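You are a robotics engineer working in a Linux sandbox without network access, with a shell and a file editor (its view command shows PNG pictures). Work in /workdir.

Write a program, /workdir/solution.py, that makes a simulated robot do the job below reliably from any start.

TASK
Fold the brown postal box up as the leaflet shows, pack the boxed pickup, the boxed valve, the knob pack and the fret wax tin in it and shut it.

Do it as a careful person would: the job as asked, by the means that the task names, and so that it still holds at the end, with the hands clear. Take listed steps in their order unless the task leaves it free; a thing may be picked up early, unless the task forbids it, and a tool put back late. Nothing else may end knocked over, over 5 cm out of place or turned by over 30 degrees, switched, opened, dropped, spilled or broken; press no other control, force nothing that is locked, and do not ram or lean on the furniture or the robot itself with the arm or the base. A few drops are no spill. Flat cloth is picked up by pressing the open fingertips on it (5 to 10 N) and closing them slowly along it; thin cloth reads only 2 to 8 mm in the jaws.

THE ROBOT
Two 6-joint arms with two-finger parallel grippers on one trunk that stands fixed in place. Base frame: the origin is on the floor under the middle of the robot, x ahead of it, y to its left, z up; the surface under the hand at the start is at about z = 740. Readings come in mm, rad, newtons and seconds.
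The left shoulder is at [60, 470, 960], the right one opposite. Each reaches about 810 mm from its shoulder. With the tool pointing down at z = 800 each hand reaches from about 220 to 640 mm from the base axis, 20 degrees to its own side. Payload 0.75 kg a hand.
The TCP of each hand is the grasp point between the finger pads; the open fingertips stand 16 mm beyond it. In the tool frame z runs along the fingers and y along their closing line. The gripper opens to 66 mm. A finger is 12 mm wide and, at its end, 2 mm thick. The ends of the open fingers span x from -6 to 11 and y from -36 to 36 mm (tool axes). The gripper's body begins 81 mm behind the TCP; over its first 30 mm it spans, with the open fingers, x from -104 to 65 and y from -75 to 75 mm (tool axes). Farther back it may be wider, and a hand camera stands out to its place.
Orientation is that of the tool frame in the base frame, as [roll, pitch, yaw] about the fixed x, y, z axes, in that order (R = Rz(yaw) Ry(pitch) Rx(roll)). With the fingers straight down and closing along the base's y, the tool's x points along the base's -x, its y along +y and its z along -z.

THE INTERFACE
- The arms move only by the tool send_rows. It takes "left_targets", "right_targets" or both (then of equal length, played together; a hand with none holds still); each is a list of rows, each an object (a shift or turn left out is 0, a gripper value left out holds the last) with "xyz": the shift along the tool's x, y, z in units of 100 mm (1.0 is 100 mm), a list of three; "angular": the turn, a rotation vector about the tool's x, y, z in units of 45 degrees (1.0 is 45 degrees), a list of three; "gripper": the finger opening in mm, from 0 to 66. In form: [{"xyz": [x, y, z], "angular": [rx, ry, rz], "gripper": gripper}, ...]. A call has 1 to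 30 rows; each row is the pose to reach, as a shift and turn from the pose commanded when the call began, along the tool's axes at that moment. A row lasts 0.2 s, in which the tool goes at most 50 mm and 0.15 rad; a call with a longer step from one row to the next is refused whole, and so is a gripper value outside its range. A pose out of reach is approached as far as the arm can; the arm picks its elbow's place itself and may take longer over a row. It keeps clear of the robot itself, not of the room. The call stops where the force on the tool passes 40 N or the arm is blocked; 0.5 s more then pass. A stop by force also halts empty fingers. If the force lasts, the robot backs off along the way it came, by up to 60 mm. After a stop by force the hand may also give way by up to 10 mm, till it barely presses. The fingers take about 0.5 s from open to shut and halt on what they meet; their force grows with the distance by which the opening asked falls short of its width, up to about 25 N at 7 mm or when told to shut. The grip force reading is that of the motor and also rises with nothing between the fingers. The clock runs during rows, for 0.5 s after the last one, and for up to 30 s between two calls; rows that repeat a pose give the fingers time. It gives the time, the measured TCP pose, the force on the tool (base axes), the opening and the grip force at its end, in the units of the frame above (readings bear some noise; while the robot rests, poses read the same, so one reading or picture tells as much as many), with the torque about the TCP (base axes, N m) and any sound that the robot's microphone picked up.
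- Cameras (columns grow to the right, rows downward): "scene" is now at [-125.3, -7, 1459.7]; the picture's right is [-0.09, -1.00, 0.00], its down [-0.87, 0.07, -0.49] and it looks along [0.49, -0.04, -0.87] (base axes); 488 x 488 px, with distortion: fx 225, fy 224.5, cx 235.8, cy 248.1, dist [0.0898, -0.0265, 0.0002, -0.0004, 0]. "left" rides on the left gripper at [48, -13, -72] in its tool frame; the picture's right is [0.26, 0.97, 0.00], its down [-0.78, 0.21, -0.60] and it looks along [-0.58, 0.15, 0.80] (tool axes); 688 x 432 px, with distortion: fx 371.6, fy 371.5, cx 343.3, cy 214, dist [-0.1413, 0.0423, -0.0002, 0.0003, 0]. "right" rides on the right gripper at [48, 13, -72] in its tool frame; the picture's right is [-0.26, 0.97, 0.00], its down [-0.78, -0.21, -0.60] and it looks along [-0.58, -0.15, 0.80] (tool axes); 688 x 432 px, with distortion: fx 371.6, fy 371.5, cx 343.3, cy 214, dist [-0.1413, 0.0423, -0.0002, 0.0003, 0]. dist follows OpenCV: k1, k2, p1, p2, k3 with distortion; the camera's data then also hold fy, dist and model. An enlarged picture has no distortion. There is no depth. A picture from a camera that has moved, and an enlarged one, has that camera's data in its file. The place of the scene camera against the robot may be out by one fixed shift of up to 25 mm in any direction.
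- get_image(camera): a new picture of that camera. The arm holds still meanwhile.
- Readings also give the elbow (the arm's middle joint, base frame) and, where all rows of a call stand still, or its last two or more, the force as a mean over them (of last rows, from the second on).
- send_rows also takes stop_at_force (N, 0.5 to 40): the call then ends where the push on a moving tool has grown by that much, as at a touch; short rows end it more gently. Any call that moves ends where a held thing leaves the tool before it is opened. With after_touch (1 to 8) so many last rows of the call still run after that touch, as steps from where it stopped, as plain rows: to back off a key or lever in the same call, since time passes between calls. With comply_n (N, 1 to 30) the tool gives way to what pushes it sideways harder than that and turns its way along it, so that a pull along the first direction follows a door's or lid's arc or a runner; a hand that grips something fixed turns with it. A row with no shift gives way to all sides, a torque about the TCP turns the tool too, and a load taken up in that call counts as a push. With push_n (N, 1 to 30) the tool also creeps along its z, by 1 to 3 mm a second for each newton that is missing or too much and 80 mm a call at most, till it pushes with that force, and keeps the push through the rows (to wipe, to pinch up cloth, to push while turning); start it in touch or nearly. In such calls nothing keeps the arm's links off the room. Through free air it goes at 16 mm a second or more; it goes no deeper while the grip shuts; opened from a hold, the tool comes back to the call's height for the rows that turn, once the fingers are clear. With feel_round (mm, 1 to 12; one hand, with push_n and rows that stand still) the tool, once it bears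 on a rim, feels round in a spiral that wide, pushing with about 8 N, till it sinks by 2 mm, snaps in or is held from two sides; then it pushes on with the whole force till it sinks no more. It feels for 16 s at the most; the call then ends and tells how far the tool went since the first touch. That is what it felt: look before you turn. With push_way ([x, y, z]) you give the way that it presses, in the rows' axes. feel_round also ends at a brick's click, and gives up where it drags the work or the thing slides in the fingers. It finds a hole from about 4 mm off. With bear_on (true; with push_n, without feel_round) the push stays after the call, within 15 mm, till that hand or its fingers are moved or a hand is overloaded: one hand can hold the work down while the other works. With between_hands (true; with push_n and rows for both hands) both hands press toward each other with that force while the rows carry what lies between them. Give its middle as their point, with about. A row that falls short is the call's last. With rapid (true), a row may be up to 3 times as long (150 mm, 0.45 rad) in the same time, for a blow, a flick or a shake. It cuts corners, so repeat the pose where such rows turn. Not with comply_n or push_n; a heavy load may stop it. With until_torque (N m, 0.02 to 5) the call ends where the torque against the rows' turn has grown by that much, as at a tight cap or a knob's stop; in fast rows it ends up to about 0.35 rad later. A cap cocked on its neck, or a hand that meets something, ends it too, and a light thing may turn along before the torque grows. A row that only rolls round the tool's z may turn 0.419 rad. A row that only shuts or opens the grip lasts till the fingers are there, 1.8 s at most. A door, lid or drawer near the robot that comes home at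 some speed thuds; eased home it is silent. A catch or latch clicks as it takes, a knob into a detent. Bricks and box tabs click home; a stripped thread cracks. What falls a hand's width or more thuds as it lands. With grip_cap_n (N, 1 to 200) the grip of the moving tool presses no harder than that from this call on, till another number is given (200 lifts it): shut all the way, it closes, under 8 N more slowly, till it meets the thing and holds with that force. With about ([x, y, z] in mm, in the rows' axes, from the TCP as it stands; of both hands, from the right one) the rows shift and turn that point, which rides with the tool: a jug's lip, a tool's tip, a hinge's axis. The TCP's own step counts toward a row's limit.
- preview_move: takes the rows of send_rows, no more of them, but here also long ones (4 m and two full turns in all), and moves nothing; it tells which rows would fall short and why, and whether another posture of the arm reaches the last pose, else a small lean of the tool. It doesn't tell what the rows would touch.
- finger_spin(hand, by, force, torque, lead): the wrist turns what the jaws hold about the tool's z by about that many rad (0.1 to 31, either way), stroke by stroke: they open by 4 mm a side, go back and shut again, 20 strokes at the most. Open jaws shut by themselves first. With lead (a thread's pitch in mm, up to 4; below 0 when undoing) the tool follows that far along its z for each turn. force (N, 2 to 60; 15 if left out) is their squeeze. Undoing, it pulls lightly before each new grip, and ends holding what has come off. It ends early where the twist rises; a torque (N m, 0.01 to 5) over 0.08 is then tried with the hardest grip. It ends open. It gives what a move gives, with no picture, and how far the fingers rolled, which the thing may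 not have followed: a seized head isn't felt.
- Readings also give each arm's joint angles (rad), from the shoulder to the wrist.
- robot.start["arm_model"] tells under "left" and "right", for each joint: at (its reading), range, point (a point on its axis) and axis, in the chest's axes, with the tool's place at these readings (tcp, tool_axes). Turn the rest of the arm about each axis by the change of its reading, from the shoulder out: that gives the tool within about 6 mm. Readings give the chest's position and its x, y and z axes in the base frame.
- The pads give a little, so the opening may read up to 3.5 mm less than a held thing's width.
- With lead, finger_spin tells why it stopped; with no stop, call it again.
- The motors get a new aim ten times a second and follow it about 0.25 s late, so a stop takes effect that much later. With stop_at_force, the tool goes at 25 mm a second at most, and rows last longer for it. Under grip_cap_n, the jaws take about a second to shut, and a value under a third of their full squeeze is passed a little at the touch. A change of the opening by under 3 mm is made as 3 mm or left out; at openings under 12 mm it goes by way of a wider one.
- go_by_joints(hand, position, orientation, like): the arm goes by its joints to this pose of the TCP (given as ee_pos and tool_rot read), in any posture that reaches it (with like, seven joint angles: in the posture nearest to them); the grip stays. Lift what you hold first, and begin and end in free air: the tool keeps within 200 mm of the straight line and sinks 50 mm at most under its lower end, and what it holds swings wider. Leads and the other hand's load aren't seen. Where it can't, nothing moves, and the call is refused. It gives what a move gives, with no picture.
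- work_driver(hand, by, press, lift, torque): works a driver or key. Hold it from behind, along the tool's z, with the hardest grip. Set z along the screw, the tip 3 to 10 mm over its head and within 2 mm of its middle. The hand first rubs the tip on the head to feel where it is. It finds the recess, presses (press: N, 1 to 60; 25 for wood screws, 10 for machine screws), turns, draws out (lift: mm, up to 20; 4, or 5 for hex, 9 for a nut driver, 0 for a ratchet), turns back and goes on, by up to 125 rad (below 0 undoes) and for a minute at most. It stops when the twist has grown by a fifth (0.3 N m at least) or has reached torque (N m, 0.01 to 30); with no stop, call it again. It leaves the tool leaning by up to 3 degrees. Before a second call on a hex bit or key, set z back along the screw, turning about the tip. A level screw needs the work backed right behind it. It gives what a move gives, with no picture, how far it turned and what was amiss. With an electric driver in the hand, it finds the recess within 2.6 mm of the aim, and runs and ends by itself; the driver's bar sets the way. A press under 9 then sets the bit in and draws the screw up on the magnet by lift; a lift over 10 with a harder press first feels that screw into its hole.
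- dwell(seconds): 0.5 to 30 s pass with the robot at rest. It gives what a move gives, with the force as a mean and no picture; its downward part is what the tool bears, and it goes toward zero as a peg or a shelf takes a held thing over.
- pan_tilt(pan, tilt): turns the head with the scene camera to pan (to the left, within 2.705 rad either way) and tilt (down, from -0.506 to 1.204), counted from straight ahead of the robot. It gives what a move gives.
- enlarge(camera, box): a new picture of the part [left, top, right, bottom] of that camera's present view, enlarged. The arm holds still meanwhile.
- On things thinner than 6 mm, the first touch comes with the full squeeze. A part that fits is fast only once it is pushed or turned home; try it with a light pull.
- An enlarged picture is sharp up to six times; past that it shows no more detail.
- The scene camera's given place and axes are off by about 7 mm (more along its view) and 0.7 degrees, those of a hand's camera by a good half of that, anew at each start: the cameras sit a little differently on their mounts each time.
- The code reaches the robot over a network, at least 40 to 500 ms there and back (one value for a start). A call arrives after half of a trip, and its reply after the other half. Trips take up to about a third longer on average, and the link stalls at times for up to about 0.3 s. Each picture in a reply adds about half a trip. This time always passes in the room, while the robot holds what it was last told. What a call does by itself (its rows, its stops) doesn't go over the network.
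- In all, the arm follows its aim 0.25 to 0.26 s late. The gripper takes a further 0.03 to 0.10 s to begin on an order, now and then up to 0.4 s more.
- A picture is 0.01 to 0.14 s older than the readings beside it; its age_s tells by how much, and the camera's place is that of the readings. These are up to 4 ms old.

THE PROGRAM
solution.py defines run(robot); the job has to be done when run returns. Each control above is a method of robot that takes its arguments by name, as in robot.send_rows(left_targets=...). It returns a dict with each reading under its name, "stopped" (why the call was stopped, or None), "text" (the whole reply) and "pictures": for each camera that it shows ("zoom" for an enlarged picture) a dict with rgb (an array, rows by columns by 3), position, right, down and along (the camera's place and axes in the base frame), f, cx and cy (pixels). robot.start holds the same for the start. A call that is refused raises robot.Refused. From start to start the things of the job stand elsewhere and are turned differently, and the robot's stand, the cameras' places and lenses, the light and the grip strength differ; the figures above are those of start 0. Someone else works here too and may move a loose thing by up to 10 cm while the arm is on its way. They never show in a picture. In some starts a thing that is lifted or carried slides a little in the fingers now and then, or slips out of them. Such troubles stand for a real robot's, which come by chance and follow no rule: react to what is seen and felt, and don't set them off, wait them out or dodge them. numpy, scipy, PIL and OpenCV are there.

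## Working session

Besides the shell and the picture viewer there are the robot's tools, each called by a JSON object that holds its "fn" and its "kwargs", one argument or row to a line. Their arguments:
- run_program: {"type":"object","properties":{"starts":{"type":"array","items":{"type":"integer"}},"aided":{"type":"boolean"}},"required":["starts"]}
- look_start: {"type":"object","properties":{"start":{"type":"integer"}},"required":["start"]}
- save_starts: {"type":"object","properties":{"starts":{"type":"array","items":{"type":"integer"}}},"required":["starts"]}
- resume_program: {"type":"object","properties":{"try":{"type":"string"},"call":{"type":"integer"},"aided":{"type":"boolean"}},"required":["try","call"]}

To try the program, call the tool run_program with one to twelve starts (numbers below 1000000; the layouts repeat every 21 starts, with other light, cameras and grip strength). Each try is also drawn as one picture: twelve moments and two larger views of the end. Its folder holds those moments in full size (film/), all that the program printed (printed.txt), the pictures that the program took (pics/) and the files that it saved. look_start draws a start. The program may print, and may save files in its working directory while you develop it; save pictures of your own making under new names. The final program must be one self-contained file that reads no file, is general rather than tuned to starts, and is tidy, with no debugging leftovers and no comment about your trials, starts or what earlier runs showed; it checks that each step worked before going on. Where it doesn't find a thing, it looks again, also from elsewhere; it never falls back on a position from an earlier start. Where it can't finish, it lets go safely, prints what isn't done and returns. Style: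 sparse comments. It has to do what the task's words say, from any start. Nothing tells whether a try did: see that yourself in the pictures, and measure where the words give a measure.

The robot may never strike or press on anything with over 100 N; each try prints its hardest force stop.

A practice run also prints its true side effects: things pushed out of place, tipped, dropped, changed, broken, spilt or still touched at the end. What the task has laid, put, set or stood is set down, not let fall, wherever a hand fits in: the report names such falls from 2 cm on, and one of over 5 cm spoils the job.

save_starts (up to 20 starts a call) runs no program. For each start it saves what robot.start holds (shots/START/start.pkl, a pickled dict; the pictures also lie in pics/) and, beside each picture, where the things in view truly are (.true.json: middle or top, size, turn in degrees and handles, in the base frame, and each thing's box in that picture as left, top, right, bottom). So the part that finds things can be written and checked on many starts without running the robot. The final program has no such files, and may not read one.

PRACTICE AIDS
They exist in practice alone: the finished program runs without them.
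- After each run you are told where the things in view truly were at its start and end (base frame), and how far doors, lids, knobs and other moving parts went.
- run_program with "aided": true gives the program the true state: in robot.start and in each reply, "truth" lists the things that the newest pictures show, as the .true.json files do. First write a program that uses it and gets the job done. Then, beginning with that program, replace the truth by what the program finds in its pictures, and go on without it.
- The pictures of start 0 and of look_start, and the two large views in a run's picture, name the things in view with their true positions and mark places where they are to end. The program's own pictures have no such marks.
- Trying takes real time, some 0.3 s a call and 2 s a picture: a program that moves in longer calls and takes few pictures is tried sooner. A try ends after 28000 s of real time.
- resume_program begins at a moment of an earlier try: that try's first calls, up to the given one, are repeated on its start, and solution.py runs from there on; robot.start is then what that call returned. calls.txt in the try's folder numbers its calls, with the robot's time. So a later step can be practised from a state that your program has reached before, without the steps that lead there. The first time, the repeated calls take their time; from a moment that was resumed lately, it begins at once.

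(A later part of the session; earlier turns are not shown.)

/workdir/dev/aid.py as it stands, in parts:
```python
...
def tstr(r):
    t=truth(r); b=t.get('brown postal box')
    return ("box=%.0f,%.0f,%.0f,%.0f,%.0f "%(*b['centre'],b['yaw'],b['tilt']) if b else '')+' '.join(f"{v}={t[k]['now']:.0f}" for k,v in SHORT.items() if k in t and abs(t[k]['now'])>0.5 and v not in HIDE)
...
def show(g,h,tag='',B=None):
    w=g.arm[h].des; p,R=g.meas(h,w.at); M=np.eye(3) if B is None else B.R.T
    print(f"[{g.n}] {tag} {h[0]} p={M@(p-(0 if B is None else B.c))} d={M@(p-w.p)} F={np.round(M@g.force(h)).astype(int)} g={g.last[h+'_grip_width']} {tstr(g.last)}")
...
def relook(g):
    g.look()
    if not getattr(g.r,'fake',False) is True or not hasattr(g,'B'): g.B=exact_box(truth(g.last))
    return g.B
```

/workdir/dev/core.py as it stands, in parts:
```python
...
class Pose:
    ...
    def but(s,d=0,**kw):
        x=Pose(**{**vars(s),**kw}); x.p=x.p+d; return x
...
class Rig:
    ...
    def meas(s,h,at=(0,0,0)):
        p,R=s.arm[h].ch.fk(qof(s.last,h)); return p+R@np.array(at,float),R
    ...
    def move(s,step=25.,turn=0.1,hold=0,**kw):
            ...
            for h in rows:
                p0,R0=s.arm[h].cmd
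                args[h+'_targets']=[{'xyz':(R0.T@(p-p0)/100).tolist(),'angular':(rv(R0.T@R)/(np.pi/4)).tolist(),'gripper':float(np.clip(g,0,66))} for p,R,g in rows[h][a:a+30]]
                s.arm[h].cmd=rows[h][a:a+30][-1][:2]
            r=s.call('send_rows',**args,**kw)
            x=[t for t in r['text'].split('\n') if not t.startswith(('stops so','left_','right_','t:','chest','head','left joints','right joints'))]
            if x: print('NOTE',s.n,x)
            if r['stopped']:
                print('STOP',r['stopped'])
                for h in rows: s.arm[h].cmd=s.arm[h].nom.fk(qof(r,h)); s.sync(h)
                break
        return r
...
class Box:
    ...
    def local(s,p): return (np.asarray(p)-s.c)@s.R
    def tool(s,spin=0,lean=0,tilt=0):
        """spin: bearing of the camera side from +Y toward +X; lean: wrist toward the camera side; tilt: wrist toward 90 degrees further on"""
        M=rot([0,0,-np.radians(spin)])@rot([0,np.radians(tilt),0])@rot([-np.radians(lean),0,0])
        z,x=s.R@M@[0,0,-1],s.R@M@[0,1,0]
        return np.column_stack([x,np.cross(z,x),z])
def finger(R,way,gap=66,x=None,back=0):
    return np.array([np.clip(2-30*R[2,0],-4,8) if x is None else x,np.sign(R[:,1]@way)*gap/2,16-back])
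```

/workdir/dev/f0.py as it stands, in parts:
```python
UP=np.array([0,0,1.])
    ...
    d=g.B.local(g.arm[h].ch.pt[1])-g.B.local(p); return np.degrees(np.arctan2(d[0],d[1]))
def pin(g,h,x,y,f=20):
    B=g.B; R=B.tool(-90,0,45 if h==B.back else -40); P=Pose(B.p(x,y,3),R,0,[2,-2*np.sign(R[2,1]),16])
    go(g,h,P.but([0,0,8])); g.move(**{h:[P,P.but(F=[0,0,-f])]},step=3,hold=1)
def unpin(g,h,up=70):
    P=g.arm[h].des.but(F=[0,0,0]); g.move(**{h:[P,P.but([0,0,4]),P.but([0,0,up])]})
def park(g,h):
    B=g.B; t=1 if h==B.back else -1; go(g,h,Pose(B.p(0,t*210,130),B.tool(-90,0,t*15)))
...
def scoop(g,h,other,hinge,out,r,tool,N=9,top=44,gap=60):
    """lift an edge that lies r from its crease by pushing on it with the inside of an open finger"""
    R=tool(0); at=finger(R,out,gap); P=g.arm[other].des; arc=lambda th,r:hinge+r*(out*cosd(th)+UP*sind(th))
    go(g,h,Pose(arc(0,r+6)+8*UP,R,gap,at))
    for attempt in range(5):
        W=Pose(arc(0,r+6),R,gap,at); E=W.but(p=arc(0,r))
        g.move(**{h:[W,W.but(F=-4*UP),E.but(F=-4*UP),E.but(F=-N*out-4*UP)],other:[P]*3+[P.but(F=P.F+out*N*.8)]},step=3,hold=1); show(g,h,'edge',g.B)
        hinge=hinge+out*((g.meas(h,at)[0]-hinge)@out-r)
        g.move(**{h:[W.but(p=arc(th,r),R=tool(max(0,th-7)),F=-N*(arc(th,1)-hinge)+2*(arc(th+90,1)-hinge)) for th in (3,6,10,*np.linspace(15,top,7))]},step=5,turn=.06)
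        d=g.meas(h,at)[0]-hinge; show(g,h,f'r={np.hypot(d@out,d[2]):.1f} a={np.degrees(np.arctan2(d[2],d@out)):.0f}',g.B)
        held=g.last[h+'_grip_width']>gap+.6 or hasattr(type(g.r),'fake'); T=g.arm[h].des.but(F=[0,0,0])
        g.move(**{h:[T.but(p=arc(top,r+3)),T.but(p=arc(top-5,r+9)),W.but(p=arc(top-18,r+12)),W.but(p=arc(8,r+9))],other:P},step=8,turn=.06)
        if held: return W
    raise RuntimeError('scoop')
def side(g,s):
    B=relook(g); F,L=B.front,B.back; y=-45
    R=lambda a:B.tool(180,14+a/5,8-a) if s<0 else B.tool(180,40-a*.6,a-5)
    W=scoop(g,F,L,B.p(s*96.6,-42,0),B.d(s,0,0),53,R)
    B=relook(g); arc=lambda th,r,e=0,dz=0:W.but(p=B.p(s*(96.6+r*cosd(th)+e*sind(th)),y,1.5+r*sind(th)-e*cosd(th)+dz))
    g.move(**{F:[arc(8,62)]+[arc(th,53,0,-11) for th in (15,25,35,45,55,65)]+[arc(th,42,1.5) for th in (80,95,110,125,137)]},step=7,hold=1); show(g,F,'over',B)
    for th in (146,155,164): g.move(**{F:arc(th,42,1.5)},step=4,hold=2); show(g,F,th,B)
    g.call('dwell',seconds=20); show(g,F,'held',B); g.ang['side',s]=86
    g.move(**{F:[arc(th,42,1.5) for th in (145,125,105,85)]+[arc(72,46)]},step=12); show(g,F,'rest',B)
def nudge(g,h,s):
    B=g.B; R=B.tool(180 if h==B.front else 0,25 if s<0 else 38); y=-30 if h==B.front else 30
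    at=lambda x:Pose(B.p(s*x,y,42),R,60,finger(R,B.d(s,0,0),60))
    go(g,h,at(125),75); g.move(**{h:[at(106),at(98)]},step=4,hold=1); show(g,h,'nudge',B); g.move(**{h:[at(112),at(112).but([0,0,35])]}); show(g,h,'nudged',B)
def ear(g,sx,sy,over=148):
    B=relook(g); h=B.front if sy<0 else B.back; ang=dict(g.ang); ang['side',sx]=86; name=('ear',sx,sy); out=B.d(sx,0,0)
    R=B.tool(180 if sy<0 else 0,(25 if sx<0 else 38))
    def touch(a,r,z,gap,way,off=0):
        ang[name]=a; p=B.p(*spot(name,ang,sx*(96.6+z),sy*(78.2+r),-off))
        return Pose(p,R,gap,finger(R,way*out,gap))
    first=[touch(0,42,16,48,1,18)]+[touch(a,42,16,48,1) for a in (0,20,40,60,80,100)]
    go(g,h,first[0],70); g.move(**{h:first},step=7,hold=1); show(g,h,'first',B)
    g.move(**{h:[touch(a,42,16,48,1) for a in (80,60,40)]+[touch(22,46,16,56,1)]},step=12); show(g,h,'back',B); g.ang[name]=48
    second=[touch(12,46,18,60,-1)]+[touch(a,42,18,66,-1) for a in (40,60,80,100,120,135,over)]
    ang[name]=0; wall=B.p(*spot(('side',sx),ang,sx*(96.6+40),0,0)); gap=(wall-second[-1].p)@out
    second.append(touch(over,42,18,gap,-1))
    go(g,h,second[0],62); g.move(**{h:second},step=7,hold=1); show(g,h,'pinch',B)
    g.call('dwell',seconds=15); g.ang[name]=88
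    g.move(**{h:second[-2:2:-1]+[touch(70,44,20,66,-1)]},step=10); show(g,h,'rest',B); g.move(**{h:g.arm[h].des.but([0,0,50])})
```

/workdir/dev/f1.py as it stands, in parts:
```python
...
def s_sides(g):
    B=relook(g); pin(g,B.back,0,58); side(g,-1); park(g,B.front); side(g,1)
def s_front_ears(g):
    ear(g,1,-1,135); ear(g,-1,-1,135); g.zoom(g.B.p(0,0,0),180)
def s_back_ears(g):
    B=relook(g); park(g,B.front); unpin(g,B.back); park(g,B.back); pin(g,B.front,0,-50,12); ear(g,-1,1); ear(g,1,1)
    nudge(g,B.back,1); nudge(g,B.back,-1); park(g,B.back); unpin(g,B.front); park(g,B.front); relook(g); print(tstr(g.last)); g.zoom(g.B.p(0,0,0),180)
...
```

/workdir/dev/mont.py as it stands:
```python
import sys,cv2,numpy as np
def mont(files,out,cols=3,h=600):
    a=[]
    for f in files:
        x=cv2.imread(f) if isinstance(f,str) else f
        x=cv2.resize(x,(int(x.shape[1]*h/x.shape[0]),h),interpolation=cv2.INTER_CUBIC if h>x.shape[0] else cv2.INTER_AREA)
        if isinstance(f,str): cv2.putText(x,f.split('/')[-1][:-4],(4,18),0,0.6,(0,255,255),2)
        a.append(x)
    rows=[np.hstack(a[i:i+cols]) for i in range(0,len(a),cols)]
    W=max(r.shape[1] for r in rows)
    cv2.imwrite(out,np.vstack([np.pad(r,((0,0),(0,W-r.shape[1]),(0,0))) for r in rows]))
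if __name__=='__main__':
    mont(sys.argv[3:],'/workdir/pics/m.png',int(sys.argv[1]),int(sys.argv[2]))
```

{"fn": "resume_program", "kwargs": {
  "try": "021_start0",
  "call": 12,
  "aided": true
}}

```text
start 0: the program ran to its end; ended at 309 s after 85 calls; force stops 1, the hardest at 53 N; side effects: none; picture: runs/026_start0/film.png
truly, at the start (base frame, mm): brown postal box middle [436.0, -85.0, 741.0], turned 2.0 degrees; boxed pickup middle [492.0, -532.0, 752.0], turned 61.0 degrees; brown postal box inside top [436.0, -83.0, 743.0], turned 2.0 degrees; boxed valve middle [292.0, -380.0, 753.0], turned 47.0 degrees; knob pack middle [282.0, 264.0, 751.0], turned 91.0 degrees; fret wax tin middle [428.0, 317.0, 750.0], turned -113.0 degrees; brown postal box left lid wing middle [316.0, 125.0, 741.0], turned to 0.0 degrees (shut 90.0, open 0.0); brown postal box left back ear middle [309.0, 18.0, 741.0], turned to 0.0 degrees (shut 90.0, open 0.0); brown postal box lid middle [428.0, 126.0, 741.0], turned to 0.0 degrees (shut 90.0, open 0.0); brown postal box back wall middle [432.0, 23.0, 741.0], turned to -0.0 degrees (shut 90.0, open 0.0); brown postal box inner wall middle [443.0, -252.0, 741.0], turned to -0.0 degrees (shut 90.0, open 0.0); brown postal box wall top middle [442.0, -223.0, 741.0], turned to -0.0 degrees (shut 90.0, open 0.0); brown postal box lid flap middle [424.0, 225.0, 741.0], turned to 0.0 degrees (shut 90.0, open 0.0); brown postal box left side middle [313.0, -90.0, 741.0], turned to 0.0 degrees (shut 90.0, open 0.0); brown postal box front wall middle [440.0, -193.0, 741.0], turned to -0.0 degrees (shut 90.0, open 0.0); brown postal box right lid wing middle [540.0, 134.0, 741.0], turned to 0.0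 degrees (shut 90.0, open 0.0)
truly, at the end (base frame, mm): brown postal box middle [430.0, 127.0, 751.0], turned -12.0 degrees; boxed pickup middle [492.0, -532.0, 752.0], turned 61.0 degrees; brown postal box inside top [431.0, 129.0, 752.0], turned -12.0 degrees; boxed valve middle [292.0, -380.0, 753.0], turned 47.0 degrees; knob pack middle [281.0, 266.0, 751.0], turned 92.0 degrees; fret wax tin middle [429.0, 323.0, 750.0], turned -109.0 degrees; brown postal box inner wall middle [396.0, -37.0, 742.0], turned to 1.0 degrees (shut 90.0, open 0.0); brown postal box wall top middle [402.0, -8.0, 743.0], turned to 1.2 degrees (shut 90.0, open 0.0); brown postal box right back ear middle [554.0, 209.0, 783.0], turned to -7.2 degrees (shut 90.0, open 0.0); brown postal box front wall middle [408.0, 21.0, 744.0], turned to 1.2 degrees (shut 90.0, open 0.0); brown postal box right lid wing middle [584.0, 314.0, 764.0], turned to 0.0 degrees (shut 90.0, open 0.0); brown postal box right front ear middle [484.0, 29.0, 775.0], turned to 79.3 degrees (shut 90.0, open 0.0); brown postal box right side middle [529.0, 105.0, 776.0], turned to 81.2 degrees (shut 90.0, open 0.0); brown postal box left front ear middle [299.0, 49.0, 772.0], turned to -37.1 degrees (shut 90.0, open 0.0); brown postal box back wall middle [452.0, 233.0, 758.0], turned to 0.3 degrees (shut 90.0, open 0.0); brown postal box lid middle [473.0, 333.0, 765.0], turned to -1.0 degrees (shut 90.0, open 0.0)
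truly, parts that move: brown postal box left lid wing turns from 90 (shut) to 0 (open) degrees: 0 at the start, 0 to 0.1 on the way, 0.1 at the end; brown postal box left back ear turns from 90 (shut) to 0 (open) degrees: 0 at the start, -70.6 to 0.1 on the way, -39.9 at the end; brown postal box lid turns from 90 (shut) to 0 (open) degrees: 0 at the start, -2.4 to 0.1 on the way, -1 at the end; brown postal box back wall turns from 90 (shut) to 0 (open) degrees: -0 at the start, -5.8 to 0.3 on the way, 0.3 at the end; brown postal box inner wall turns from 90 (shut) to 0 (open) degrees: -0 at the start, -0 to 1 on the way, 1 at the end; brown postal box wall top turns from 90 (shut) to 0 (open) degrees: -0 at the start, -0 to 1.3 on the way, 1.2 at the end; brown postal box lid flap turns from 90 (shut) to 0 (open) degrees: 0 at the start, 0 to 0.1 on the way, 0.1 at the end; brown postal box left side turns from 90 (shut) to 0 (open) degrees: 0 at the start, 0 to 158.5 on the way, 92.9 at the end
-1.2 -1.1 -3.4] F=[-8 -4  3] g=60.1 box=422,-36,741,1,0 Ls=95 Rs=86 Rfe=-10 Lbe=-40 Rbe=-10
== stage 2 s_front_ears call 48
[52] first r p=[ 56.3 -72.5  18. ] d=[ 0.1 -0.1 -2.3] F=[-6 -6  4] g=48.0 box=422,-36,741,1,0 Ls=95 Rs=83 Rfe=110 Lbe=-40 Rbe=-10
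[53] back r p=[  81.3 -120.6   17. ] d=[-0.5  0.7 -1.5] F=[-7 -2  3] g=55.8 box=422,-36,741,1,0 Ls=95 Rs=83 Rfe=56 Lbe=-40 Rbe=-10
[56] pinch r p=[ 66.3 -51.   17. ] d=[-0.9 -1.4 -4.5] F=[10  5  1] g=33.9 box=422,-36,741,1,0 Ls=95 Rs=85 Rfe=139 Lbe=-40 Rbe=-10
[58] rest r p=[ 56.5 -95.4  20.8] d=[-0.7 -0.8 -3.5] F=[ 8  4 -4] g=65.9 box=422,-36,741,1,0 Ls=95 Rs=81 Rfe=81 Lbe=-40 Rbe=-10
NOTE 62 ['stopped in row 3 (right hand): the force on the tool passed its limit at 53 N (the readings are from after the stop); the commanded pose is now the measured one']
STOP stopped in row 3 (right hand): the force on the tool passed its limit at 53 N (the readings are from after the stop); the commanded pose is now the measured one
[63] first r p=[-50.1 -69.6  28.8] d=[6.1 2.7 8.5] F=[-6 -5  3] g=47.2 box=425,-34,742,1,0 Ls=83 Rs=81 Lfe=-40 Rfe=80 Lbe=-40 Rbe=-10
[64] back r p=[ -75.  -119.6   26. ] d=[6.8 1.8 7.5] F=[ 5  5 -4] g=56.2 box=424,-34,742,1,0 Ls=83 Rs=81 Lfe=-40 Rfe=80 Lbe=-40 Rbe=-10
[67] pinch r p=[-61.  -46.7  29.6] d=[6.2 2.8 8.1] F=[-5 -4  2] g=33.9 box=425,-34,742,1,0 Ls=88 Rs=81 Lfe=-37 Lbe=-40 Rbe=-10
[69] rest r p=[-53.2 -90.9  32.3] d=[4.  3.7 8.1] F=[ 5  5 -5] g=65.5 box=425,-34,742,1,0 Ls=91 Rs=81 Lfe=-37 Lbe=-40 Rbe=-10
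== stage 3 s_back_ears call 71
[84] first l p=[-45.   59.6  47.4] d=[ 11.2 -12.8  27.1] F=[-5  4  1] g=48.0 box=468,139,754,-12,6 Ls=91 Rs=81 Lfe=-37 Rfe=79 Lbe=-40 fw=1 wt=1 iw=1
[85] back l p=[-73.3 109.   41.9] d=[  8.5 -12.4  23.4] F=[ 6 -3 -3] g=56.2 box=468,139,754,-12,6 Ls=91 Lfe=-37 Rfe=79 Lbe=-40 fw=1 wt=1 iw=1 lid=-1
[88] pinch l p=[-64.9  31.3  48.3] d=[  9.6 -12.   27.3] F=[-5  3  2] g=26.5 box=471,138,754,-12,6 Ls=92 Rs=81 Lfe=-37 Rfe=79 Lbe=-40 fw=1 wt=1 iw=1
[90] rest l p=[-49.1  82.2  49.1] d=[  8.1 -12.4  24.9] F=[ 5 -5 -6] g=65.9 box=477,139,753,-11,6 Ls=93 Lfe=-37 Rfe=79 Lbe=-40 fw=1 wt=1 iw=1 lid=-1
[95] first l p=[67.4 65.4 49.5] d=[11.2 -6.9 29.2] F=[-3  1 -2] g=46.8 box=430,127,751,-12,4 Rs=81 Lfe=-37 Rfe=79 Rbe=-7 fw=1 wt=1 iw=1 lid=-1
[96] back l p=[ 91.1 115.8  45.7] d=[ 9.2 -5.6 27.2] F=[-10  -1   2] g=55.8 box=430,127,751,-12,4 Rs=81 Lfe=-37 Rfe=79 Rbe=-7 fw=1 wt=1 iw=1 lid=-1
ERR IK MISS left [589.6 241.7 760. ] 5.3 [0.2, 1.22, 0.57, 0.65, 1.4, -1.66]
```

```bash
cd /workdir; cut -c1-200 runs/026_start0/printed.txt | head -24; python3 dev/mont.py 2 480 runs/026_start0/pics/*zoom.png
```

```text
== stage 1 s_sides call 13
[21] edge r p=[-147.3  -41.9    1.1] d=[2.3 0.1 1.1] F=[-14  -9  12] g=62.0 box=421,-37,741,1,0 
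[22] r=52.1 a=40 r p=[-134.4  -42.9   33.2] d=[-2.  -0.9 -3.6] F=[-19  -9  10] g=62.0 box=423,-37,741,2,0 Ls=39
[25] over r p=[-69.2 -41.8  32.1] d=[-2.3  3.2  0.9] F=[-8 -4  4] g=60.5 box=424,-36,741,2,0 Ls=132
[26] 146 r p=[-65.6 -42.5  28.1] d=[-3.   2.5  1.9] F=[-9 -7  7] g=60.5 box=424,-36,741,2,0 Ls=138 Lfe=-7 Lbe=-7
[27] 155 r p=[-62.3 -41.9  24.6] d=[-3.2  3.1  4. ] F=[-13 -10  13] g=61.2 box=424,-36,741,2,0 Ls=145 Lfe=-22 Lbe=-22
[28] 164 r p=[-60.1 -41.9  21.2] d=[-3.4  3.1  6.7] F=[-12 -10  15] g=61.2 box=424,-36,741,2,0 Ls=151 Lfe=-42 Lbe=-42
[29] held r p=[-57.5 -41.5  17.4] d=[-0.9  3.5  2.9] F=[-6 -4  9] g=60.8 box=424,-36,741,2,0 Ls=158 Lfe=-71 Lbe=-71
[30] rest r p=[-111.2  -45.4   43.6] d=[-0.4 -0.4 -1.7] F=[ 5  6 -4] g=60.1 box=424,-36,741,2,0 Ls=95 Lfe=-40 Lbe=-40
[36] edge r p=[147.8 -43.5   0.7] d=[-1.8 -1.5  0.7] F=[15  1 -4] g=62.4 box=424,-36,741,2,0 Ls=95 Lbe=-40
[37] r=45.6 a=48 r p=[125.3 -42.6  33.9] d=[-7.6 -0.6 -2.9] F=[7 1 4] g=59.3 box=423,-37,741,1,0 Ls=95 Rs=9 Lbe=-40
[39] edge r p=[145.7 -42.8   0.8] d=[-2.1 -0.8  0.8] F=[19  2  0] g=61.6 box=423,-37,741,1,0 Ls=95 Rs=9 Lbe=-40
[40] r=52.7 a=44 r p=[130.3 -45.9  36.9] d=[-0.5 -3.9  0.1] F=[15  5  1] g=62.0 box=423,-37,741,1,0 Ls=95 Rs=50 Lbe=-40
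[43] over r p=[ 74.  -48.1  34.1] d=[ 7.1 -3.1  2.8] F=[11  2 -3] g=60.8 box=422,-36,741,1,0 Ls=95 Rs=126 Lbe=-40
[44] 146 r p=[ 69.8 -47.7  31.4] d=[ 7.2 -2.7  5.1] F=[8 1 0] g=60.5 box=422,-36,741,1,0 Ls=95 Rs=134 Lbe=-40
[45] 155 r p=[ 69.6 -47.4  28.5] d=[10.5 -2.4  7.9] F=[ 5 -1  9] g=60.5 box=422,-36,741,1,0 Ls=95 Rs=137 Rfe=-5 Lbe=-40 Rbe=-5
[46] 164 r p=[ 68.7 -46.7  27. ] d=[12.  -1.7 12.5] F=[ 3 -2 10] g=60.5 box=422,-36,741,1,0 Ls=95 Rs=140 Rfe=-11 Lbe=-40 Rbe=-11
[47] held r p=[ 66.4 -46.9  24.2] d=[ 9.8 -1.9  9.7] F=[ 1 -3 11] g=60.5 box=422,-36,741,1,0 Ls=95 Rs=145 Rfe=-24 Lbe=-40 Rbe=-24
[48] rest r p=[109.7 -46.1  41.9] d=[-1.2 -1.1 -3.4] F=[-8 -4  3] g=60.1 box=422,-36,741,1,0 Ls=95 Rs=86 Rfe=-10 Lbe=-40 Rbe=-10
== stage 2 s_front_ears call 48
[52] first r p=[ 56.3 -72.5  18. ] d=[ 0.1 -0.1 -2.3] F=[-6 -6  4] g=48.0 box=422,-36,741,1,0 Ls=95 Rs=83 Rfe=110 Lbe=-40 Rbe=-10
[53] back r p=[  81.3 -120.6   17. ] d=[-0.5  0.7 -1.5] F=[-7 -2  3] g=55.8 box=422,-36,741,1,0 Ls=95 Rs=83 Rfe=56 Lbe=-40 Rbe=-10
[56] pinch r p=[ 66.3 -51.   17. ] d=[-0.9 -1.4 -4.5] F=[10  5  1] g=33.9 box=422,-36,741,1,0 Ls=95 Rs=85 Rfe=139 Lbe=-40 Rbe=-10
[58] rest r p=[ 56.5 -95.4  20.8] d=[-0.7 -0.8 -3.5] F=[ 8  4 -4] g=65.9 box=422,-36,741,1,0 Ls=95 Rs=81 Rfe=81 Lbe=-40 Rbe=-10
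```

```bash
cd /workdir; python3 - <<'E'
import pickle,sys
sys.path.insert(0,'dev')
exec(open('dev/core.py').read()); exec(open('dev/aid.py').read())
L=pickle.load(open('runs/026_start0/log.pkl','rb'))
for n,name,kw,r,d in L:
    if 68<=n<=84 and 'left_ee_pos' in r: print(n,name,np.array(r['left_ee_pos']),np.array(r['left_ft_force']),np.array(r['right_ee_pos']),np.array(r['right_ft_force']),tstr(r)[:40])
E
```

```text
68 dwell [420.1  29.5 752.3] [0.5 1.  0.1] [342.6 -79.6 788.2] [-2.4 -2.2  2.1] box=425,-34,742,1,0 Ls=91 Rs=81 Lfe=-37 
69 send_rows [419.9  29.3 752.3] [ 0.3  0.4 -0.6] [ 334.4 -126.5  789.7] [ 4.5  5.5 -4.6] box=425,-34,742,1,0 Ls=91 Rs=81 Lfe=-37 
70 send_rows [419.8  29.3 752.3] [0.3 1.2 0.3] [ 335.  -126.8  839.9] [-0.9  0.5 -6. ] box=425,-34,742,1,0 Ls=91 Rs=81 Lfe=-37 
73 send_rows [419.5  29.2 752.5] [ 0.3 -0.2  0.8] [ 430.2 -240.5  879.1] [-5.7 -2.5 -0.2] box=424,-34,742,1,0 Ls=91 Rs=81 Rfe=80 L
74 send_rows [419.4  29.1 752.5] [ 0.8 -0.3  0.1] [ 430.5 -240.6  879.2] [-6.3 -2.1  0.4] box=424,-34,742,1,0 Ls=91 Rs=81 Rfe=80 L
75 send_rows [423.7  19.7 855.4] [ 6.2 -6.4 -5.6] [ 431.2 -240.6  879.2] [-4.4 -2.5  0.4] box=429,-44,839,1,7 Ls=91 Rs=81 Rfe=80 L
76 send_rows [425.1 169.2 895.4] [ 7.6 -5.1 -4. ] [ 431.5 -240.5  879.3] [-4.8 -2.1  0.9] box=427,120,849,2,34 Ls=91 Rs=81 Rfe=80 
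77 send_rows [424.7 169.9 895.6] [ 6.8 -5.5 -2.9] [ 431.7 -240.5  879.3] [-3.7 -1.1  0.8] box=426,121,849,2,35 Ls=91 Rs=81 Rfe=80 
78 send_rows [424.5 170.4 895.8] [ 5.4 -3.9 -3.7] [429.8 -92.4 863.1] [-5.5 -4.5  1.5] box=426,122,849,2,35 Ls=91 Rs=81 Rfe=80 
79 send_rows [424.5 170.8 895.9] [ 5.8 -4.  -2.7] [430.5 -90.3 773.4] [-5.7 -4.1  3.7] box=426,122,849,2,35 Ls=91 Rs=81 Rfe=80 
80 send_rows [424.3 171.1 896.2] [ 5.  -3.9 -3.2] [429.5 -93.9 752.9] [ 1.4 -0.3  1.9] box=426,123,850,2,35 Ls=91 Rs=81 Rfe=80 
82 send_rows [334.  229.  849.4] [ 6.1 -3.5 -2.8] [429.  -94.6 752. ] [ 1.  -1.7  6. ] box=398,158,752,-22,4 Ls=91 Rs=81 Lfe=-3
83 send_rows [336.2 226.  797.6] [1.1 0.8 3.5] [429.  -94.6 751.9] [-0.1 -0.3  5.5] box=398,158,752,-22,4 Ls=91 Lfe=-37 Rfe=
84 send_rows [399.3 179.9 804.6] [-4.7  4.   1.1] [429.  -94.6 751.9] [0.1 0.4 6. ] box=468,139,754,-12,6 Ls=91 Rs=81 Lfe=-3
```

```bash
cd /workdir; python3 - <<'E'
import pickle,sys
exec(open('dev/core.py').read()); exec(open('dev/aid.py').read())
for run,rng in (('026',range(16,66)),('025',range(108,135,3))):
  L=pickle.load(open(f'runs/{run}_start0/log.pkl','rb')); last=None
  for n,name,kw,r,d in L:
    if n in rng and 'left_ee_pos' in r:
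        p=np.array(r['left_ee_pos'])
        if last is None or abs(p-last).max()>0.35: print(n,name,p,np.array(r['left_ft_force']),r['left_grip_width'],r['left_grasp_force'],tstr(r)[:40]); last=p
E
python3 dev/mont.py 2 400 runs/026_start0/film/09* runs/026_start0/film/10*; ls runs/026_start0/film
```

```text
16 send_rows [416.1  27.4 761.6] [-6.   4.2  3.4] 0.0 18.2 box=421,-37,741,1,0 
17 send_rows [416.1  26.2 752.7] [-3.   1.6 21.8] 0.0 18.6 box=421,-37,741,1,0 
22 send_rows [416.5  26.8 752.8] [11.6 -2.4 18.8] 0.0 18.9 box=423,-37,741,2,0 Ls=39
25 send_rows [417.3  27.1 752.6] [-2.4  1.4 22.6] 0.0 18.7 box=424,-36,741,2,0 Ls=132
28 send_rows [417.7  27.3 752.5] [-1.7  0.8 22.6] 0.0 18.0 box=424,-36,741,2,0 Ls=151 Lfe=-42 Lbe=-
29 dwell [418.1  27.3 752.7] [-0.7  2.  22.4] 0.0 18.5 box=424,-36,741,2,0 Ls=158 Lfe=-71 Lbe=-
36 send_rows [418.   27.1 752.3] [-9.1  0.5 23.6] 0.0 18.7 box=424,-36,741,2,0 Ls=95 Lbe=-40
37 send_rows [417.7  26.2 752.2] [-8.9 -1.  20.6] 0.0 18.9 box=423,-37,741,1,0 Ls=95 Rs=9 Lbe=-40
39 send_rows [418.   26.2 752.7] [-10.9   3.8  25. ] 0.0 17.8 box=423,-37,741,1,0 Ls=95 Rs=9 Lbe=-40
40 send_rows [418.2  26.2 752.3] [-6.8 -2.9 20.6] 0.0 18.7 box=423,-37,741,1,0 Ls=95 Rs=50 Lbe=-40
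41 send_rows [417.6  26.8 752.3] [-0.7 -1.6 18.1] 0.0 18.6 box=422,-36,741,1,0 Ls=95 Rs=22 Lbe=-40
47 dwell [417.2  27.1 752.1] [-0.6 -0.6 20. ] 0.0 19.6 box=422,-36,741,1,0 Ls=95 Rs=145 Rfe=-24
62 send_rows [420.1  30.  752.3] [0.3 3.3 5.4] 0.0 19.2 box=425,-33,741,1,0 Ls=83 Rs=81 Lfe=-41 
64 send_rows [419.7  29.5 752.4] [ 0.1  1.1 -0.5] 0.0 19.2 box=424,-34,742,1,0 Ls=83 Rs=81 Lfe=-40 
108 send_rows [419.5  30.3 848.9] [-4.9  4.4  2.2] 0.0 19.9 box=419,-37,741,-3,0 Ls=73 Rs=71 Lfe=88 
111 send_rows [418.8  28.  752.5] [ 2.2 -2.7 22.6] 0.0 19.5 box=419,-38,741,-3,0 Ls=73 Rs=71 Rfe=87 
114 send_rows [419.2  28.1 752.6] [-3.   9.9 21.2] 0.0 19.8 box=420,-38,741,-2,0 Ls=73 Rs=71 Lfe=88 
126 send_rows [419.6  28.  752.5] [-2.8  2.3 24.5] 0.0 19.6 box=420,-38,741,-2,0 Ls=73 Rs=71 Lfe=88 
00_0s.png
01_20s.png
02_29s.png
03_42s.png
04_78s.png
05_100s.png
06_117s.png
07_160s.png
08_191s.png
09_229s.png
10_265s.png
11_309s.png
```

```bash
cd /workdir/dev
python3 - <<'E'
s=open('f0.py').read()
a=s.index("    for th in (146,155,164)"); b=s.index("def nudge")
s=s[:a]+'''    th=137
    for i in range(6):
        th+=np.clip(2*(B.local(g.meas(F,W.at)[0])[2]-23.5),-8,10); g.move(**{F:arc(th,42,1.5)},step=4,hold=12); show(g,F,int(th),B)
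    g.ang['side',s]=85
    g.move(**{F:[arc(th,42,1.5) for th in (145,125,105,85)]+[W.but(p=B.p(s*(100+60),y,42))]},step=12,hold=1); g.move(**{F:W.but(p=B.p(s*140,y,44))}); show(g,F,'rest',B)
'''+s[b:]
s=s.replace("first=[touch(0,42,16,48,1,18)]+[touch(a,42,16,48,1) for a in (0,20,40,60,80,100)]","first=[touch(-25,42,16,52,1,6)]+[touch(a,42,16,48,1) for a in (-10,5,20,40,60,80,100)]")
s=s.replace("def pin(g,h,x,y,f=20)","def pin(g,h,x,y,f=10)").replace("B.tool(-90,0,45 if","B.tool(-90,0,43 if")
s=s.replace("other:[P]*3+[P.but(F=P.F+out*N*.8)]","other:[P,P.but(F=-18*UP),P.but(F=-18*UP),P.but(F=-18*UP+out*N*.8)]")
s=s.replace("ang['side',sx]=86;","ang['side',sx]=85;")
open('f0.py','w').write(s)
s=open('core.py').read()
s=s.replace("""                print('STOP',r['stopped'])
""","""                raise RuntimeError('STOP '+r['stopped'])
""")
open('core.py','w').write(s)
E
sed -i 's/pin(g,B.front,0,-50,12)/pin(g,B.front,0,-50)/' f1.py
./b.sh core.py geo.py aid.py cals.py RES.py f0.py f1.py; python3 fake.py 0 | grep -v "ear [lr].fing-ear" | head -24
```

```text
== stage 0 s_begin call 0
box=436,-85,741,2,0 
== stage 1 s_sides call 12
  #19 scoop r.rail-PLATE:17
  #20 scoop r.rail-PLATE:16
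  #21 scoop r.rail-PLATE:22
  #22 scoop r.rail-PLATE:15
  #24 side r.rail-PLATE:19
  #31 side r.fing-side-1:-1
  #49 side r.fing-side1:-1
== stage 2 s_front_ears call 50
== stage 3 s_back_ears call 73
  #107 nudge l.fing-side1:-1
  #111 nudge l.fing-side-1:-1
box=436,-85,741,2,0 
== stage 4 s_front_lift call 119
  #133 s_front_lift HANDS l.rail-r.rail:17
  #135 s_front_lift HANDS l.rail-r.rail:25
  #136 s_front_lift HANDS l.rail-r.body:22
== stage 5 s_front_roll call 140
  #143 s_front_roll r.fing-front:-1 r.fing-top:-1 r.fing-inner:-1
  #144 s_front_roll r.fing-front:0 r.fing-top:3 r.fing-inner:-1
  #145 s_front_roll r.fing-front:0 r.fing-inner:-1
  #146 s_front_roll r.fing-front:0 r.fing-inner:-1
```

{"fn": "resume_program", "kwargs": {
  "try": "021_start0",
  "call": 12,
  "aided": true
}}

```text
start 0: the program ran to its end; ended at 92 s after 23 calls; force stops 0; side effects: spares box is still touched; picture: runs/027_start0/film.png
truly, at the start (base frame, mm): brown postal box middle [436.0, -85.0, 741.0], turned 2.0 degrees; boxed pickup middle [492.0, -532.0, 752.0], turned 61.0 degrees; brown postal box inside top [436.0, -83.0, 743.0], turned 2.0 degrees; boxed valve middle [292.0, -380.0, 753.0], turned 47.0 degrees; knob pack middle [282.0, 264.0, 751.0], turned 91.0 degrees; fret wax tin middle [428.0, 317.0, 750.0], turned -113.0 degrees; brown postal box left lid wing middle [316.0, 125.0, 741.0], turned to 0.0 degrees (shut 90.0, open 0.0); brown postal box left back ear middle [309.0, 18.0, 741.0], turned to 0.0 degrees (shut 90.0, open 0.0); brown postal box lid middle [428.0, 126.0, 741.0], turned to 0.0 degrees (shut 90.0, open 0.0); brown postal box back wall middle [432.0, 23.0, 741.0], turned to -0.0 degrees (shut 90.0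, open 0.0); brown postal box inner wall middle [443.0, -252.0, 741.0], turned to -0.0 degrees (shut 90.0, open 0.0); brown postal box wall top middle [442.0, -223.0, 741.0], turned to -0.0 degrees (shut 90.0, open 0.0); brown postal box lid flap middle [424.0, 225.0, 741.0], turned to 0.0 degrees (shut 90.0, open 0.0); brown postal box left side middle [313.0, -90.0, 741.0], turned to 0.0 degrees (shut 90.0, open 0.0); brown postal box front wall middle [440.0, -193.0, 741.0], turned to -0.0 degrees (shut 90.0, open 0.0); brown postal box right lid wing middle [540.0, 134.0, 741.0], turned to 0.0 degrees (shut 90.0, open 0.0)
truly, at the end (base frame, mm): brown postal box middle [426.0, -36.0, 741.0], turned 5.0 degrees; boxed pickup middle [492.0, -532.0, 752.0], turned 61.0 degrees; brown postal box inside top [426.0, -34.0, 743.0], turned 5.0 degrees; boxed valve middle [292.0, -380.0, 753.0], turned 47.0 degrees; knob pack middle [282.0, 264.0, 751.0], turned 91.0 degrees; fret wax tin middle [427.0, 322.0, 750.0], turned -115.0 degrees; brown postal box left side middle [304.0, -47.0, 742.0], turned to 0.6 degrees (shut 90.0, open 0.0); brown postal box back wall middle [417.0, 72.0, 742.0], turned to 0.2 degrees (shut 90.0, open 0.0); brown postal box left front ear middle [313.0, -154.0, 742.0], turned to -0.0 degrees (shut 90.0, open 0.0); brown postal box right back ear middle [539.0, 82.0, 742.0], turned to 0.2 degrees (shut 90.0, open 0.0); brown postal box left back ear middle [294.0, 60.0, 742.0], turned to 0.1 degrees (shut 90.0, open 0.0); brown postal box right side middle [549.0, -25.0, 742.0], turned to 0.1 degrees (shut 90.0, open 0.0); brown postal box lid middle [408.0, 174.0, 742.0], turned to -0.2 degrees (shut 90.0, open 0.0); brown postal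 box front wall middle [436.0, -144.0, 742.0], turned to 0.6 degrees (shut 90.0, open 0.0); brown postal box wall top middle [439.0, -174.0, 742.0], turned to -0.0 degrees (shut 90.0, open 0.0); brown postal box right lid wing middle [519.0, 188.0, 742.0], turned to 0.1 degrees (shut 90.0, open 0.0)
truly, parts that move: brown postal box left lid wing turns from 90 (shut) to 0 (open) degrees: 0 at the start, 0 to 0.1 on the way, 0.1 at the end; brown postal box left back ear turns from 90 (shut) to 0 (open) degrees: 0 at the start, 0 to 0.1 on the way, 0.1 at the end; brown postal box lid turns from 90 (shut) to 0 (open) degrees: 0 at the start, -0.3 to 0 on the way, -0.2 at the end; brown postal box back wall turns from 90 (shut) to 0 (open) degrees: -0 at the start, -0 to 0.2 on the way, 0.2 at the end; brown postal box inner wall turns from 90 (shut) to 0 (open) degrees: -0 at the start, -0 to -0 on the way, -0 at the end; brown postal box wall top turns from 90 (shut) to 0 (open) degrees: -0 at the start, -0 to -0 on the way, -0 at the end; brown postal box lid flap turns from 90 (shut) to 0 (open) degrees: 0 at the start, 0 to 0.1 on the way, 0.1 at the end; brown postal box left side turns from 90 (shut) to 0 (open) degrees: 0 at the start, 0 to 0.8 on the way, 0.6 at the end
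== stage 1 s_sides call 13
[21] edge r p=[-147.4  -42.4    0.6] d=[ 2.2 -0.4  0.6] F=[-14  -9  12] g=61.6 box=421,-37,741,1,0 
[22] r=38.7 a=54 r p=[-116.9  -46.8   31.5] d=[15.6 -4.8 -5.3] F=[-6 -5  3] g=60.1 box=423,-36,741,2,0 
[24] edge r p=[-144.5  -41.9    0.8] d=[3.  0.1 0.8] F=[-16  -7  14] g=62.4 box=423,-37,741,2,0 
[25] r=38.9 a=55 r p=[-113.5  -45.9   32. ] d=[16.1 -3.9 -4.8] F=[-6 -4  3] g=59.7 box=424,-36,741,3,0 
[27] edge r p=[-142.6  -40.8    0.8] d=[1.9 1.2 0.8] F=[-14  -6   8] g=62.0 box=425,-36,741,3,0 
[28] r=38.7 a=55 r p=[-112.   -46.1   31.6] d=[15.7 -4.1 -5.2] F=[-5 -4  3] g=59.7 box=425,-36,741,4,0 
[30] edge r p=[-141.   -40.     1.2] d=[1.6 2.  1.2] F=[-13  -5  10] g=62.0 box=425,-36,741,4,0 Ls=1
[31] r=39.0 a=54 r p=[-110.8  -46.1   31.6] d=[15.3 -4.1 -5.2] F=[-6 -5  3] g=60.1 box=426,-36,741,5,0 Ls=1 fw=1
[33] edge r p=[-140.1  -41.1    0.8] d=[0.9 0.9 0.8] F=[-14  -5   9] g=62.0 box=426,-36,741,5,0 Ls=1 fw=1
[34] r=38.7 a=54 r p=[-109.6  -46.9   31.5] d=[15.6 -4.9 -5.4] F=[-7 -5  3] g=59.7 box=426,-36,741,5,0 Ls=1 fw=1
ERR scoop
```

```bash
cd /workdir/dev
python3 - <<'E'
s=open('f0.py').read()
s=s.replace("""    R=lambda a:B.tool(180,14+a/5,8-a) if s<0 else B.tool(180,40-a*.6,a-5)
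    W=scoop(g,F,L,B.p(s*96.6,-42,0),B.d(s,0,0),53,R)
""","""    R=lambda a:B.tool(180,24+a/5,6-a*.7) if s<0 else B.tool(180,44-a*.3,a*.7-3)
    pin(g,L,-72 if s>0 else 58,50); W=scoop(g,F,L,B.p(s*96.6,15,0),B.d(s,0,0),53,R)
    W=W.but(R=B.tool(180,18,8) if s<0 else B.tool(180,40,-5)); W.at=finger(W.R,B.d(s,0,0),60)
""")
s=s.replace("g.move(**{F:W.but(p=B.p(s*140,y,44))}); show(g,F,'rest',B)","g.move(**{F:W.but(p=B.p(s*140,y,44))}); show(g,F,'rest',B); park(g,F); unpin(g,L)")
open('f0.py','w').write(s)
s=open('f1.py').read()
s=s.replace("B=relook(g); pin(g,B.back,0,58); side(g,-1); park(g,B.front); side(g,1)","side(g,1); side(g,-1)")
s=s.replace("    ear(g,1,-1,135)","    pin(g,relook(g).back,0,58); ear(g,1,-1,135)")
open('f1.py','w').write(s)
E
./b.sh core.py geo.py aid.py cals.py RES.py f0.py f1.py; python3 fake.py 0 | grep -v "ear [lr].fing-ear" | head -24
```

```text
== stage 0 s_begin call 0
box=436,-85,741,2,0 
== stage 1 s_sides call 12
  #18 scoop r.REACH 1.14,0.85
  #19 scoop r.REACH 1.15,0.85
  #20 scoop r.REACH 1.13,0.90
  #21 scoop r.REACH 1.14,0.83
  #24 side r.REACH 1.14,0.83
  #31 side r.fing-side1:-1
  #41 scoop r.rail-PLATE:20
  #42 scoop r.rail-PLATE:19
  #43 scoop r.rail-PLATE:26
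  #44 scoop r.rail-PLATE:18
  #47 side r.rail-PLATE:15
  #54 side r.fing-side-1:-1
== stage 2 s_front_ears call 58
== stage 3 s_back_ears call 85
  #119 nudge l.fing-side1:-1
  #123 nudge l.fing-side-1:-1
box=436,-85,741,2,0 
== stage 4 s_front_lift call 131
  #145 s_front_lift HANDS l.rail-r.rail:17
  #147 s_front_lift HANDS l.rail-r.rail:25
  #148 s_front_lift HANDS l.rail-r.body:22
```

{"fn": "resume_program", "kwargs": {
  "try": "021_start0",
  "call": 12,
  "aided": true
}}

```text
start 0: the program ran to its end; ended at 444 s after 150 calls; force stops 0; side effects: spares box is still touched; spares box front is still touched; spares box inner is still touched; picture: runs/028_start0/film.png
truly, at the start (base frame, mm): brown postal box middle [436.0, -85.0, 741.0], turned 2.0 degrees; boxed pickup middle [492.0, -532.0, 752.0], turned 61.0 degrees; brown postal box inside top [436.0, -83.0, 743.0], turned 2.0 degrees; boxed valve middle [292.0, -380.0, 753.0], turned 47.0 degrees; knob pack middle [282.0, 264.0, 751.0], turned 91.0 degrees; fret wax tin middle [428.0, 317.0, 750.0], turned -113.0 degrees; brown postal box left lid wing middle [316.0, 125.0, 741.0], turned to 0.0 degrees (shut 90.0, open 0.0); brown postal box left back ear middle [309.0, 18.0, 741.0], turned to 0.0 degrees (shut 90.0, open 0.0); brown postal box lid middle [428.0, 126.0, 741.0], turned to 0.0 degrees (shut 90.0, open 0.0); brown postal box back wall middle [432.0, 23.0, 741.0], turned to -0.0 degrees (shut 90.0, open 0.0); brown postal box inner wall middle [443.0, -252.0, 741.0], turned to -0.0 degrees (shut 90.0, open 0.0); brown postal box wall top middle [442.0, -223.0, 741.0], turned to -0.0 degrees (shut 90.0, open 0.0); brown postal box lid flap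 middle [424.0, 225.0, 741.0], turned to 0.0 degrees (shut 90.0, open 0.0); brown postal box left side middle [313.0, -90.0, 741.0], turned to 0.0 degrees (shut 90.0, open 0.0); brown postal box front wall middle [440.0, -193.0, 741.0], turned to -0.0 degrees (shut 90.0, open 0.0); brown postal box right lid wing middle [540.0, 134.0, 741.0], turned to 0.0 degrees (shut 90.0, open 0.0)
truly, at the end (base frame, mm): brown postal box middle [427.0, -42.0, 741.0], turned 0.0 degrees; boxed pickup middle [492.0, -532.0, 752.0], turned 61.0 degrees; brown postal box inside top [427.0, -41.0, 743.0], turned 0.0 degrees; boxed valve middle [292.0, -380.0, 753.0], turned 47.0 degrees; knob pack middle [282.0, 264.0, 751.0], turned 91.0 degrees; fret wax tin middle [428.0, 319.0, 750.0], turned -113.0 degrees; brown postal box wall top middle [427.0, -122.0, 798.0], turned to 21.7 degrees (shut 90.0, open 0.0); brown postal box inner wall middle [427.0, -104.0, 781.0], turned to 117.4 degrees (shut 90.0, open 0.0); brown postal box front wall middle [427.0, -124.0, 768.0], turned to 90.3 degrees (shut 90.0, open 0.0); brown postal box back wall middle [428.0, 66.0, 741.0], turned to 0.1 degrees (shut 90.0, open 0.0); brown postal box right front ear middle [496.0, -121.0, 771.0], turned to 90.5 degrees (shut 90.0, open 0.0); brown postal box right back ear middle [497.0, 36.0, 771.0], turned to 88.1 degrees (shut 90.0, open 0.0); brown postal box left back ear middle [358.0, 37.0, 771.0], turned to 87.7 degrees (shut 90.0, open 0.0); brown postal box left front ear middle [357.0, -120.0, 771.0], turned to 90.5 degrees (shut 90.0, open 0.0); brown postal box right side middle [526.0, -43.0, 768.0], turned to 84.7 degrees (shut 90.0, open 0.0); brown postal box left side middle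 [328.0, -42.0, 768.0], turned to 84.7 degrees (shut 90.0, open 0.0)
truly, parts that move: brown postal box left lid wing turns from 90 (shut) to 0 (open) degrees: 0 at the start, 0 to 0.2 on the way, 0.1 at the end; brown postal box left back ear turns from 90 (shut) to 0 (open) degrees: 0 at the start, -27.9 to 154.2 on the way, 87.7 at the end; brown postal box lid turns from 90 (shut) to 0 (open) degrees: 0 at the start, -0.2 to 0 on the way, -0.1 at the end; brown postal box back wall turns from 90 (shut) to 0 (open) degrees: -0 at the start, -0 to 0.2 on the way, 0.1 at the end; brown postal box inner wall turns from 90 (shut) to 0 (open) degrees: -0 at the start, -0 to 117.4 on the way, 117.4 at the end; brown postal box wall top turns from 90 (shut) to 0 (open) degrees: -0 at the start, -0 to 21.7 on the way, 21.7 at the end; brown postal box lid flap turns from 90 (shut) to 0 (open) degrees: 0 at the start, 0 to 0.1 on the way, 0 at the end; brown postal box left side turns from 90 (shut) to 0 (open) degrees: 0 at the start, 0 to 146.6 on the way, 84.7 at the end
1   30.6   74.6] d=[-1.1  0.6 -2.4] F=[ 0 -1 -4] g=60.1 box=426,-41,741,0,0 Ls=88 Rs=86 Lfe=82 Rfe=81 Lbe=88 Rbe=88
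box=425,-42,741,-1,0 Lfe=82 Rfe=81
== stage 4 s_front_lift call 132
[139] edge r p=[   0.1 -191.4    0.4] d=[0.1 2.  0.4] F=[ -7 -13  10] g=62.0 box=426,-43,741,-1,0 Ls=88 Rs=86 Lfe=82 Rfe=81
[140] r=55.0 a=48 r p=[   1.7 -172.9   40.8] d=[ 1.7 -2.8 -2.9] F=[ -4 -15   6] g=63.2 box=426,-42,741,0,0 Ls=88 Rs=86 Lfe=82 Rfe=81 wt=20 iw=29
[142] scooped r p=[  -1.  -197.7    8.8] d=[ 0.7  1.  -0.1] F=[1 1 3] g=60.5 box=426,-43,741,0,0 Ls=88 Rs=86 Lfe=82 Rfe=81 wt=5 iw=9
[144] under r p=[   1.6 -186.3    2.2] d=[ 1.6 -0.3  0.2] F=[-5 -2  3] g=60.5 box=426,-43,741,0,0 Ls=88 Rs=86 Lfe=82 Rfe=81 wt=5 iw=9
[145] (82, 38, 42) r p=[  3.3 -73.2  91.4] d=[ 3.3 -1.9 -0.3] F=[-7 -6  2] g=60.5 box=427,-43,741,0,0 Ls=84 Rs=82 Lfe=88 Rfe=88 fw=83 wt=14 iw=19
[147] held r p=[  1.3 -76.1  83.8] d=[ 1.3 -2.4 -3.4] F=[ 7 10  0] g=2.0 box=427,-43,741,0,0 Ls=84 Rs=82 Lfe=89 Rfe=88 fw=84 wt=12 iw=19
[148] (35, 95) r p=[   0.9 -106.4   63.6] d=[0.9 0.7 2.7] F=[-4 -7  5] g=2.0 box=427,-43,741,0,0 Ls=84 Rs=82 Lfe=82 Rfe=81 fw=44 wt=20 iw=65
[149] (8, 127) r p=[   1.5 -119.2   37.7] d=[ 1.5 -3.6  1.8] F=[-10 -16   8] g=2.0 box=427,-43,741,0,0 Ls=84 Rs=82 Lfe=82 Rfe=81 fw=17 wt=20 iw=100
[152] back r p=[   1.1 -124.8   58.3] d=[ 1.1 -0.8 -2.5] F=[8 9 0] g=2.0 box=427,-43,741,0,0 Ls=84 Rs=82 Lfe=82 Rfe=81 fw=32 wt=9 iw=63
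[153] rest r p=[   0.8 -124.4   59. ] d=[ 0.8 -0.4 -1.8] F=[ 3  4 -4] g=30.0 box=427,-43,741,0,0 Ls=84 Rs=82 Lfe=82 Rfe=81 fw=32 wt=8 iw=61
== stage 5 s_front_roll call 153
[156] up r p=[  2.  -87.8  49.2] d=[ 2.  -2.1 -2.1] F=[-6 -7  3] g=65.9 box=427,-43,741,0,0 Ls=83 Rs=80 Lfe=88 Rfe=88 fw=83 wt=8 iw=61
[157] (87, 10, 82, 28) r p=[  2.7 -47.7  63.5] d=[ 2.7 -0.2  0.3] F=[-7 -5  3] g=41.7 box=427,-43,741,0,0 Ls=83 Rs=80 Lfe=89 Rfe=89 fw=86 wt=12 iw=81
[158] (87, 15, 105, 16) r p=[  2.8 -47.9  49.1] d=[2.8 2.3 3.1] F=[-6 -6  5] g=36.3 box=427,-43,741,0,0 Ls=83 Rs=81 Lfe=90 Rfe=90 fw=90 wt=15 iw=98
[159] (87, 35, 110, 8) r p=[  3.6 -52.9  43.9] d=[ 3.6  4.5 11.2] F=[-8 -8 15] g=31.2 box=427,-43,741,0,0 Ls=83 Rs=82 Lfe=91 Rfe=91 fw=90 wt=15 iw=107
[160] (88, 60, 103, 3) r p=[  3.6 -58.   41.1] d=[ 3.6  6.4 16.7] F=[-11 -10  19] g=28.1 box=427,-43,741,0,0 Ls=83 Rs=83 Lfe=90 Rfe=90 fw=90 wt=18 iw=112
[161] (89, 80, 93, 0) r p=[  3.6 -62.2  38.8] d=[ 3.6  7.  18.6] F=[-11  -9  21] g=24.6 box=427,-43,741,0,0 Ls=84 Rs=84 Lfe=90 Rfe=90 fw=90 wt=21 iw=116
ERR jam
```

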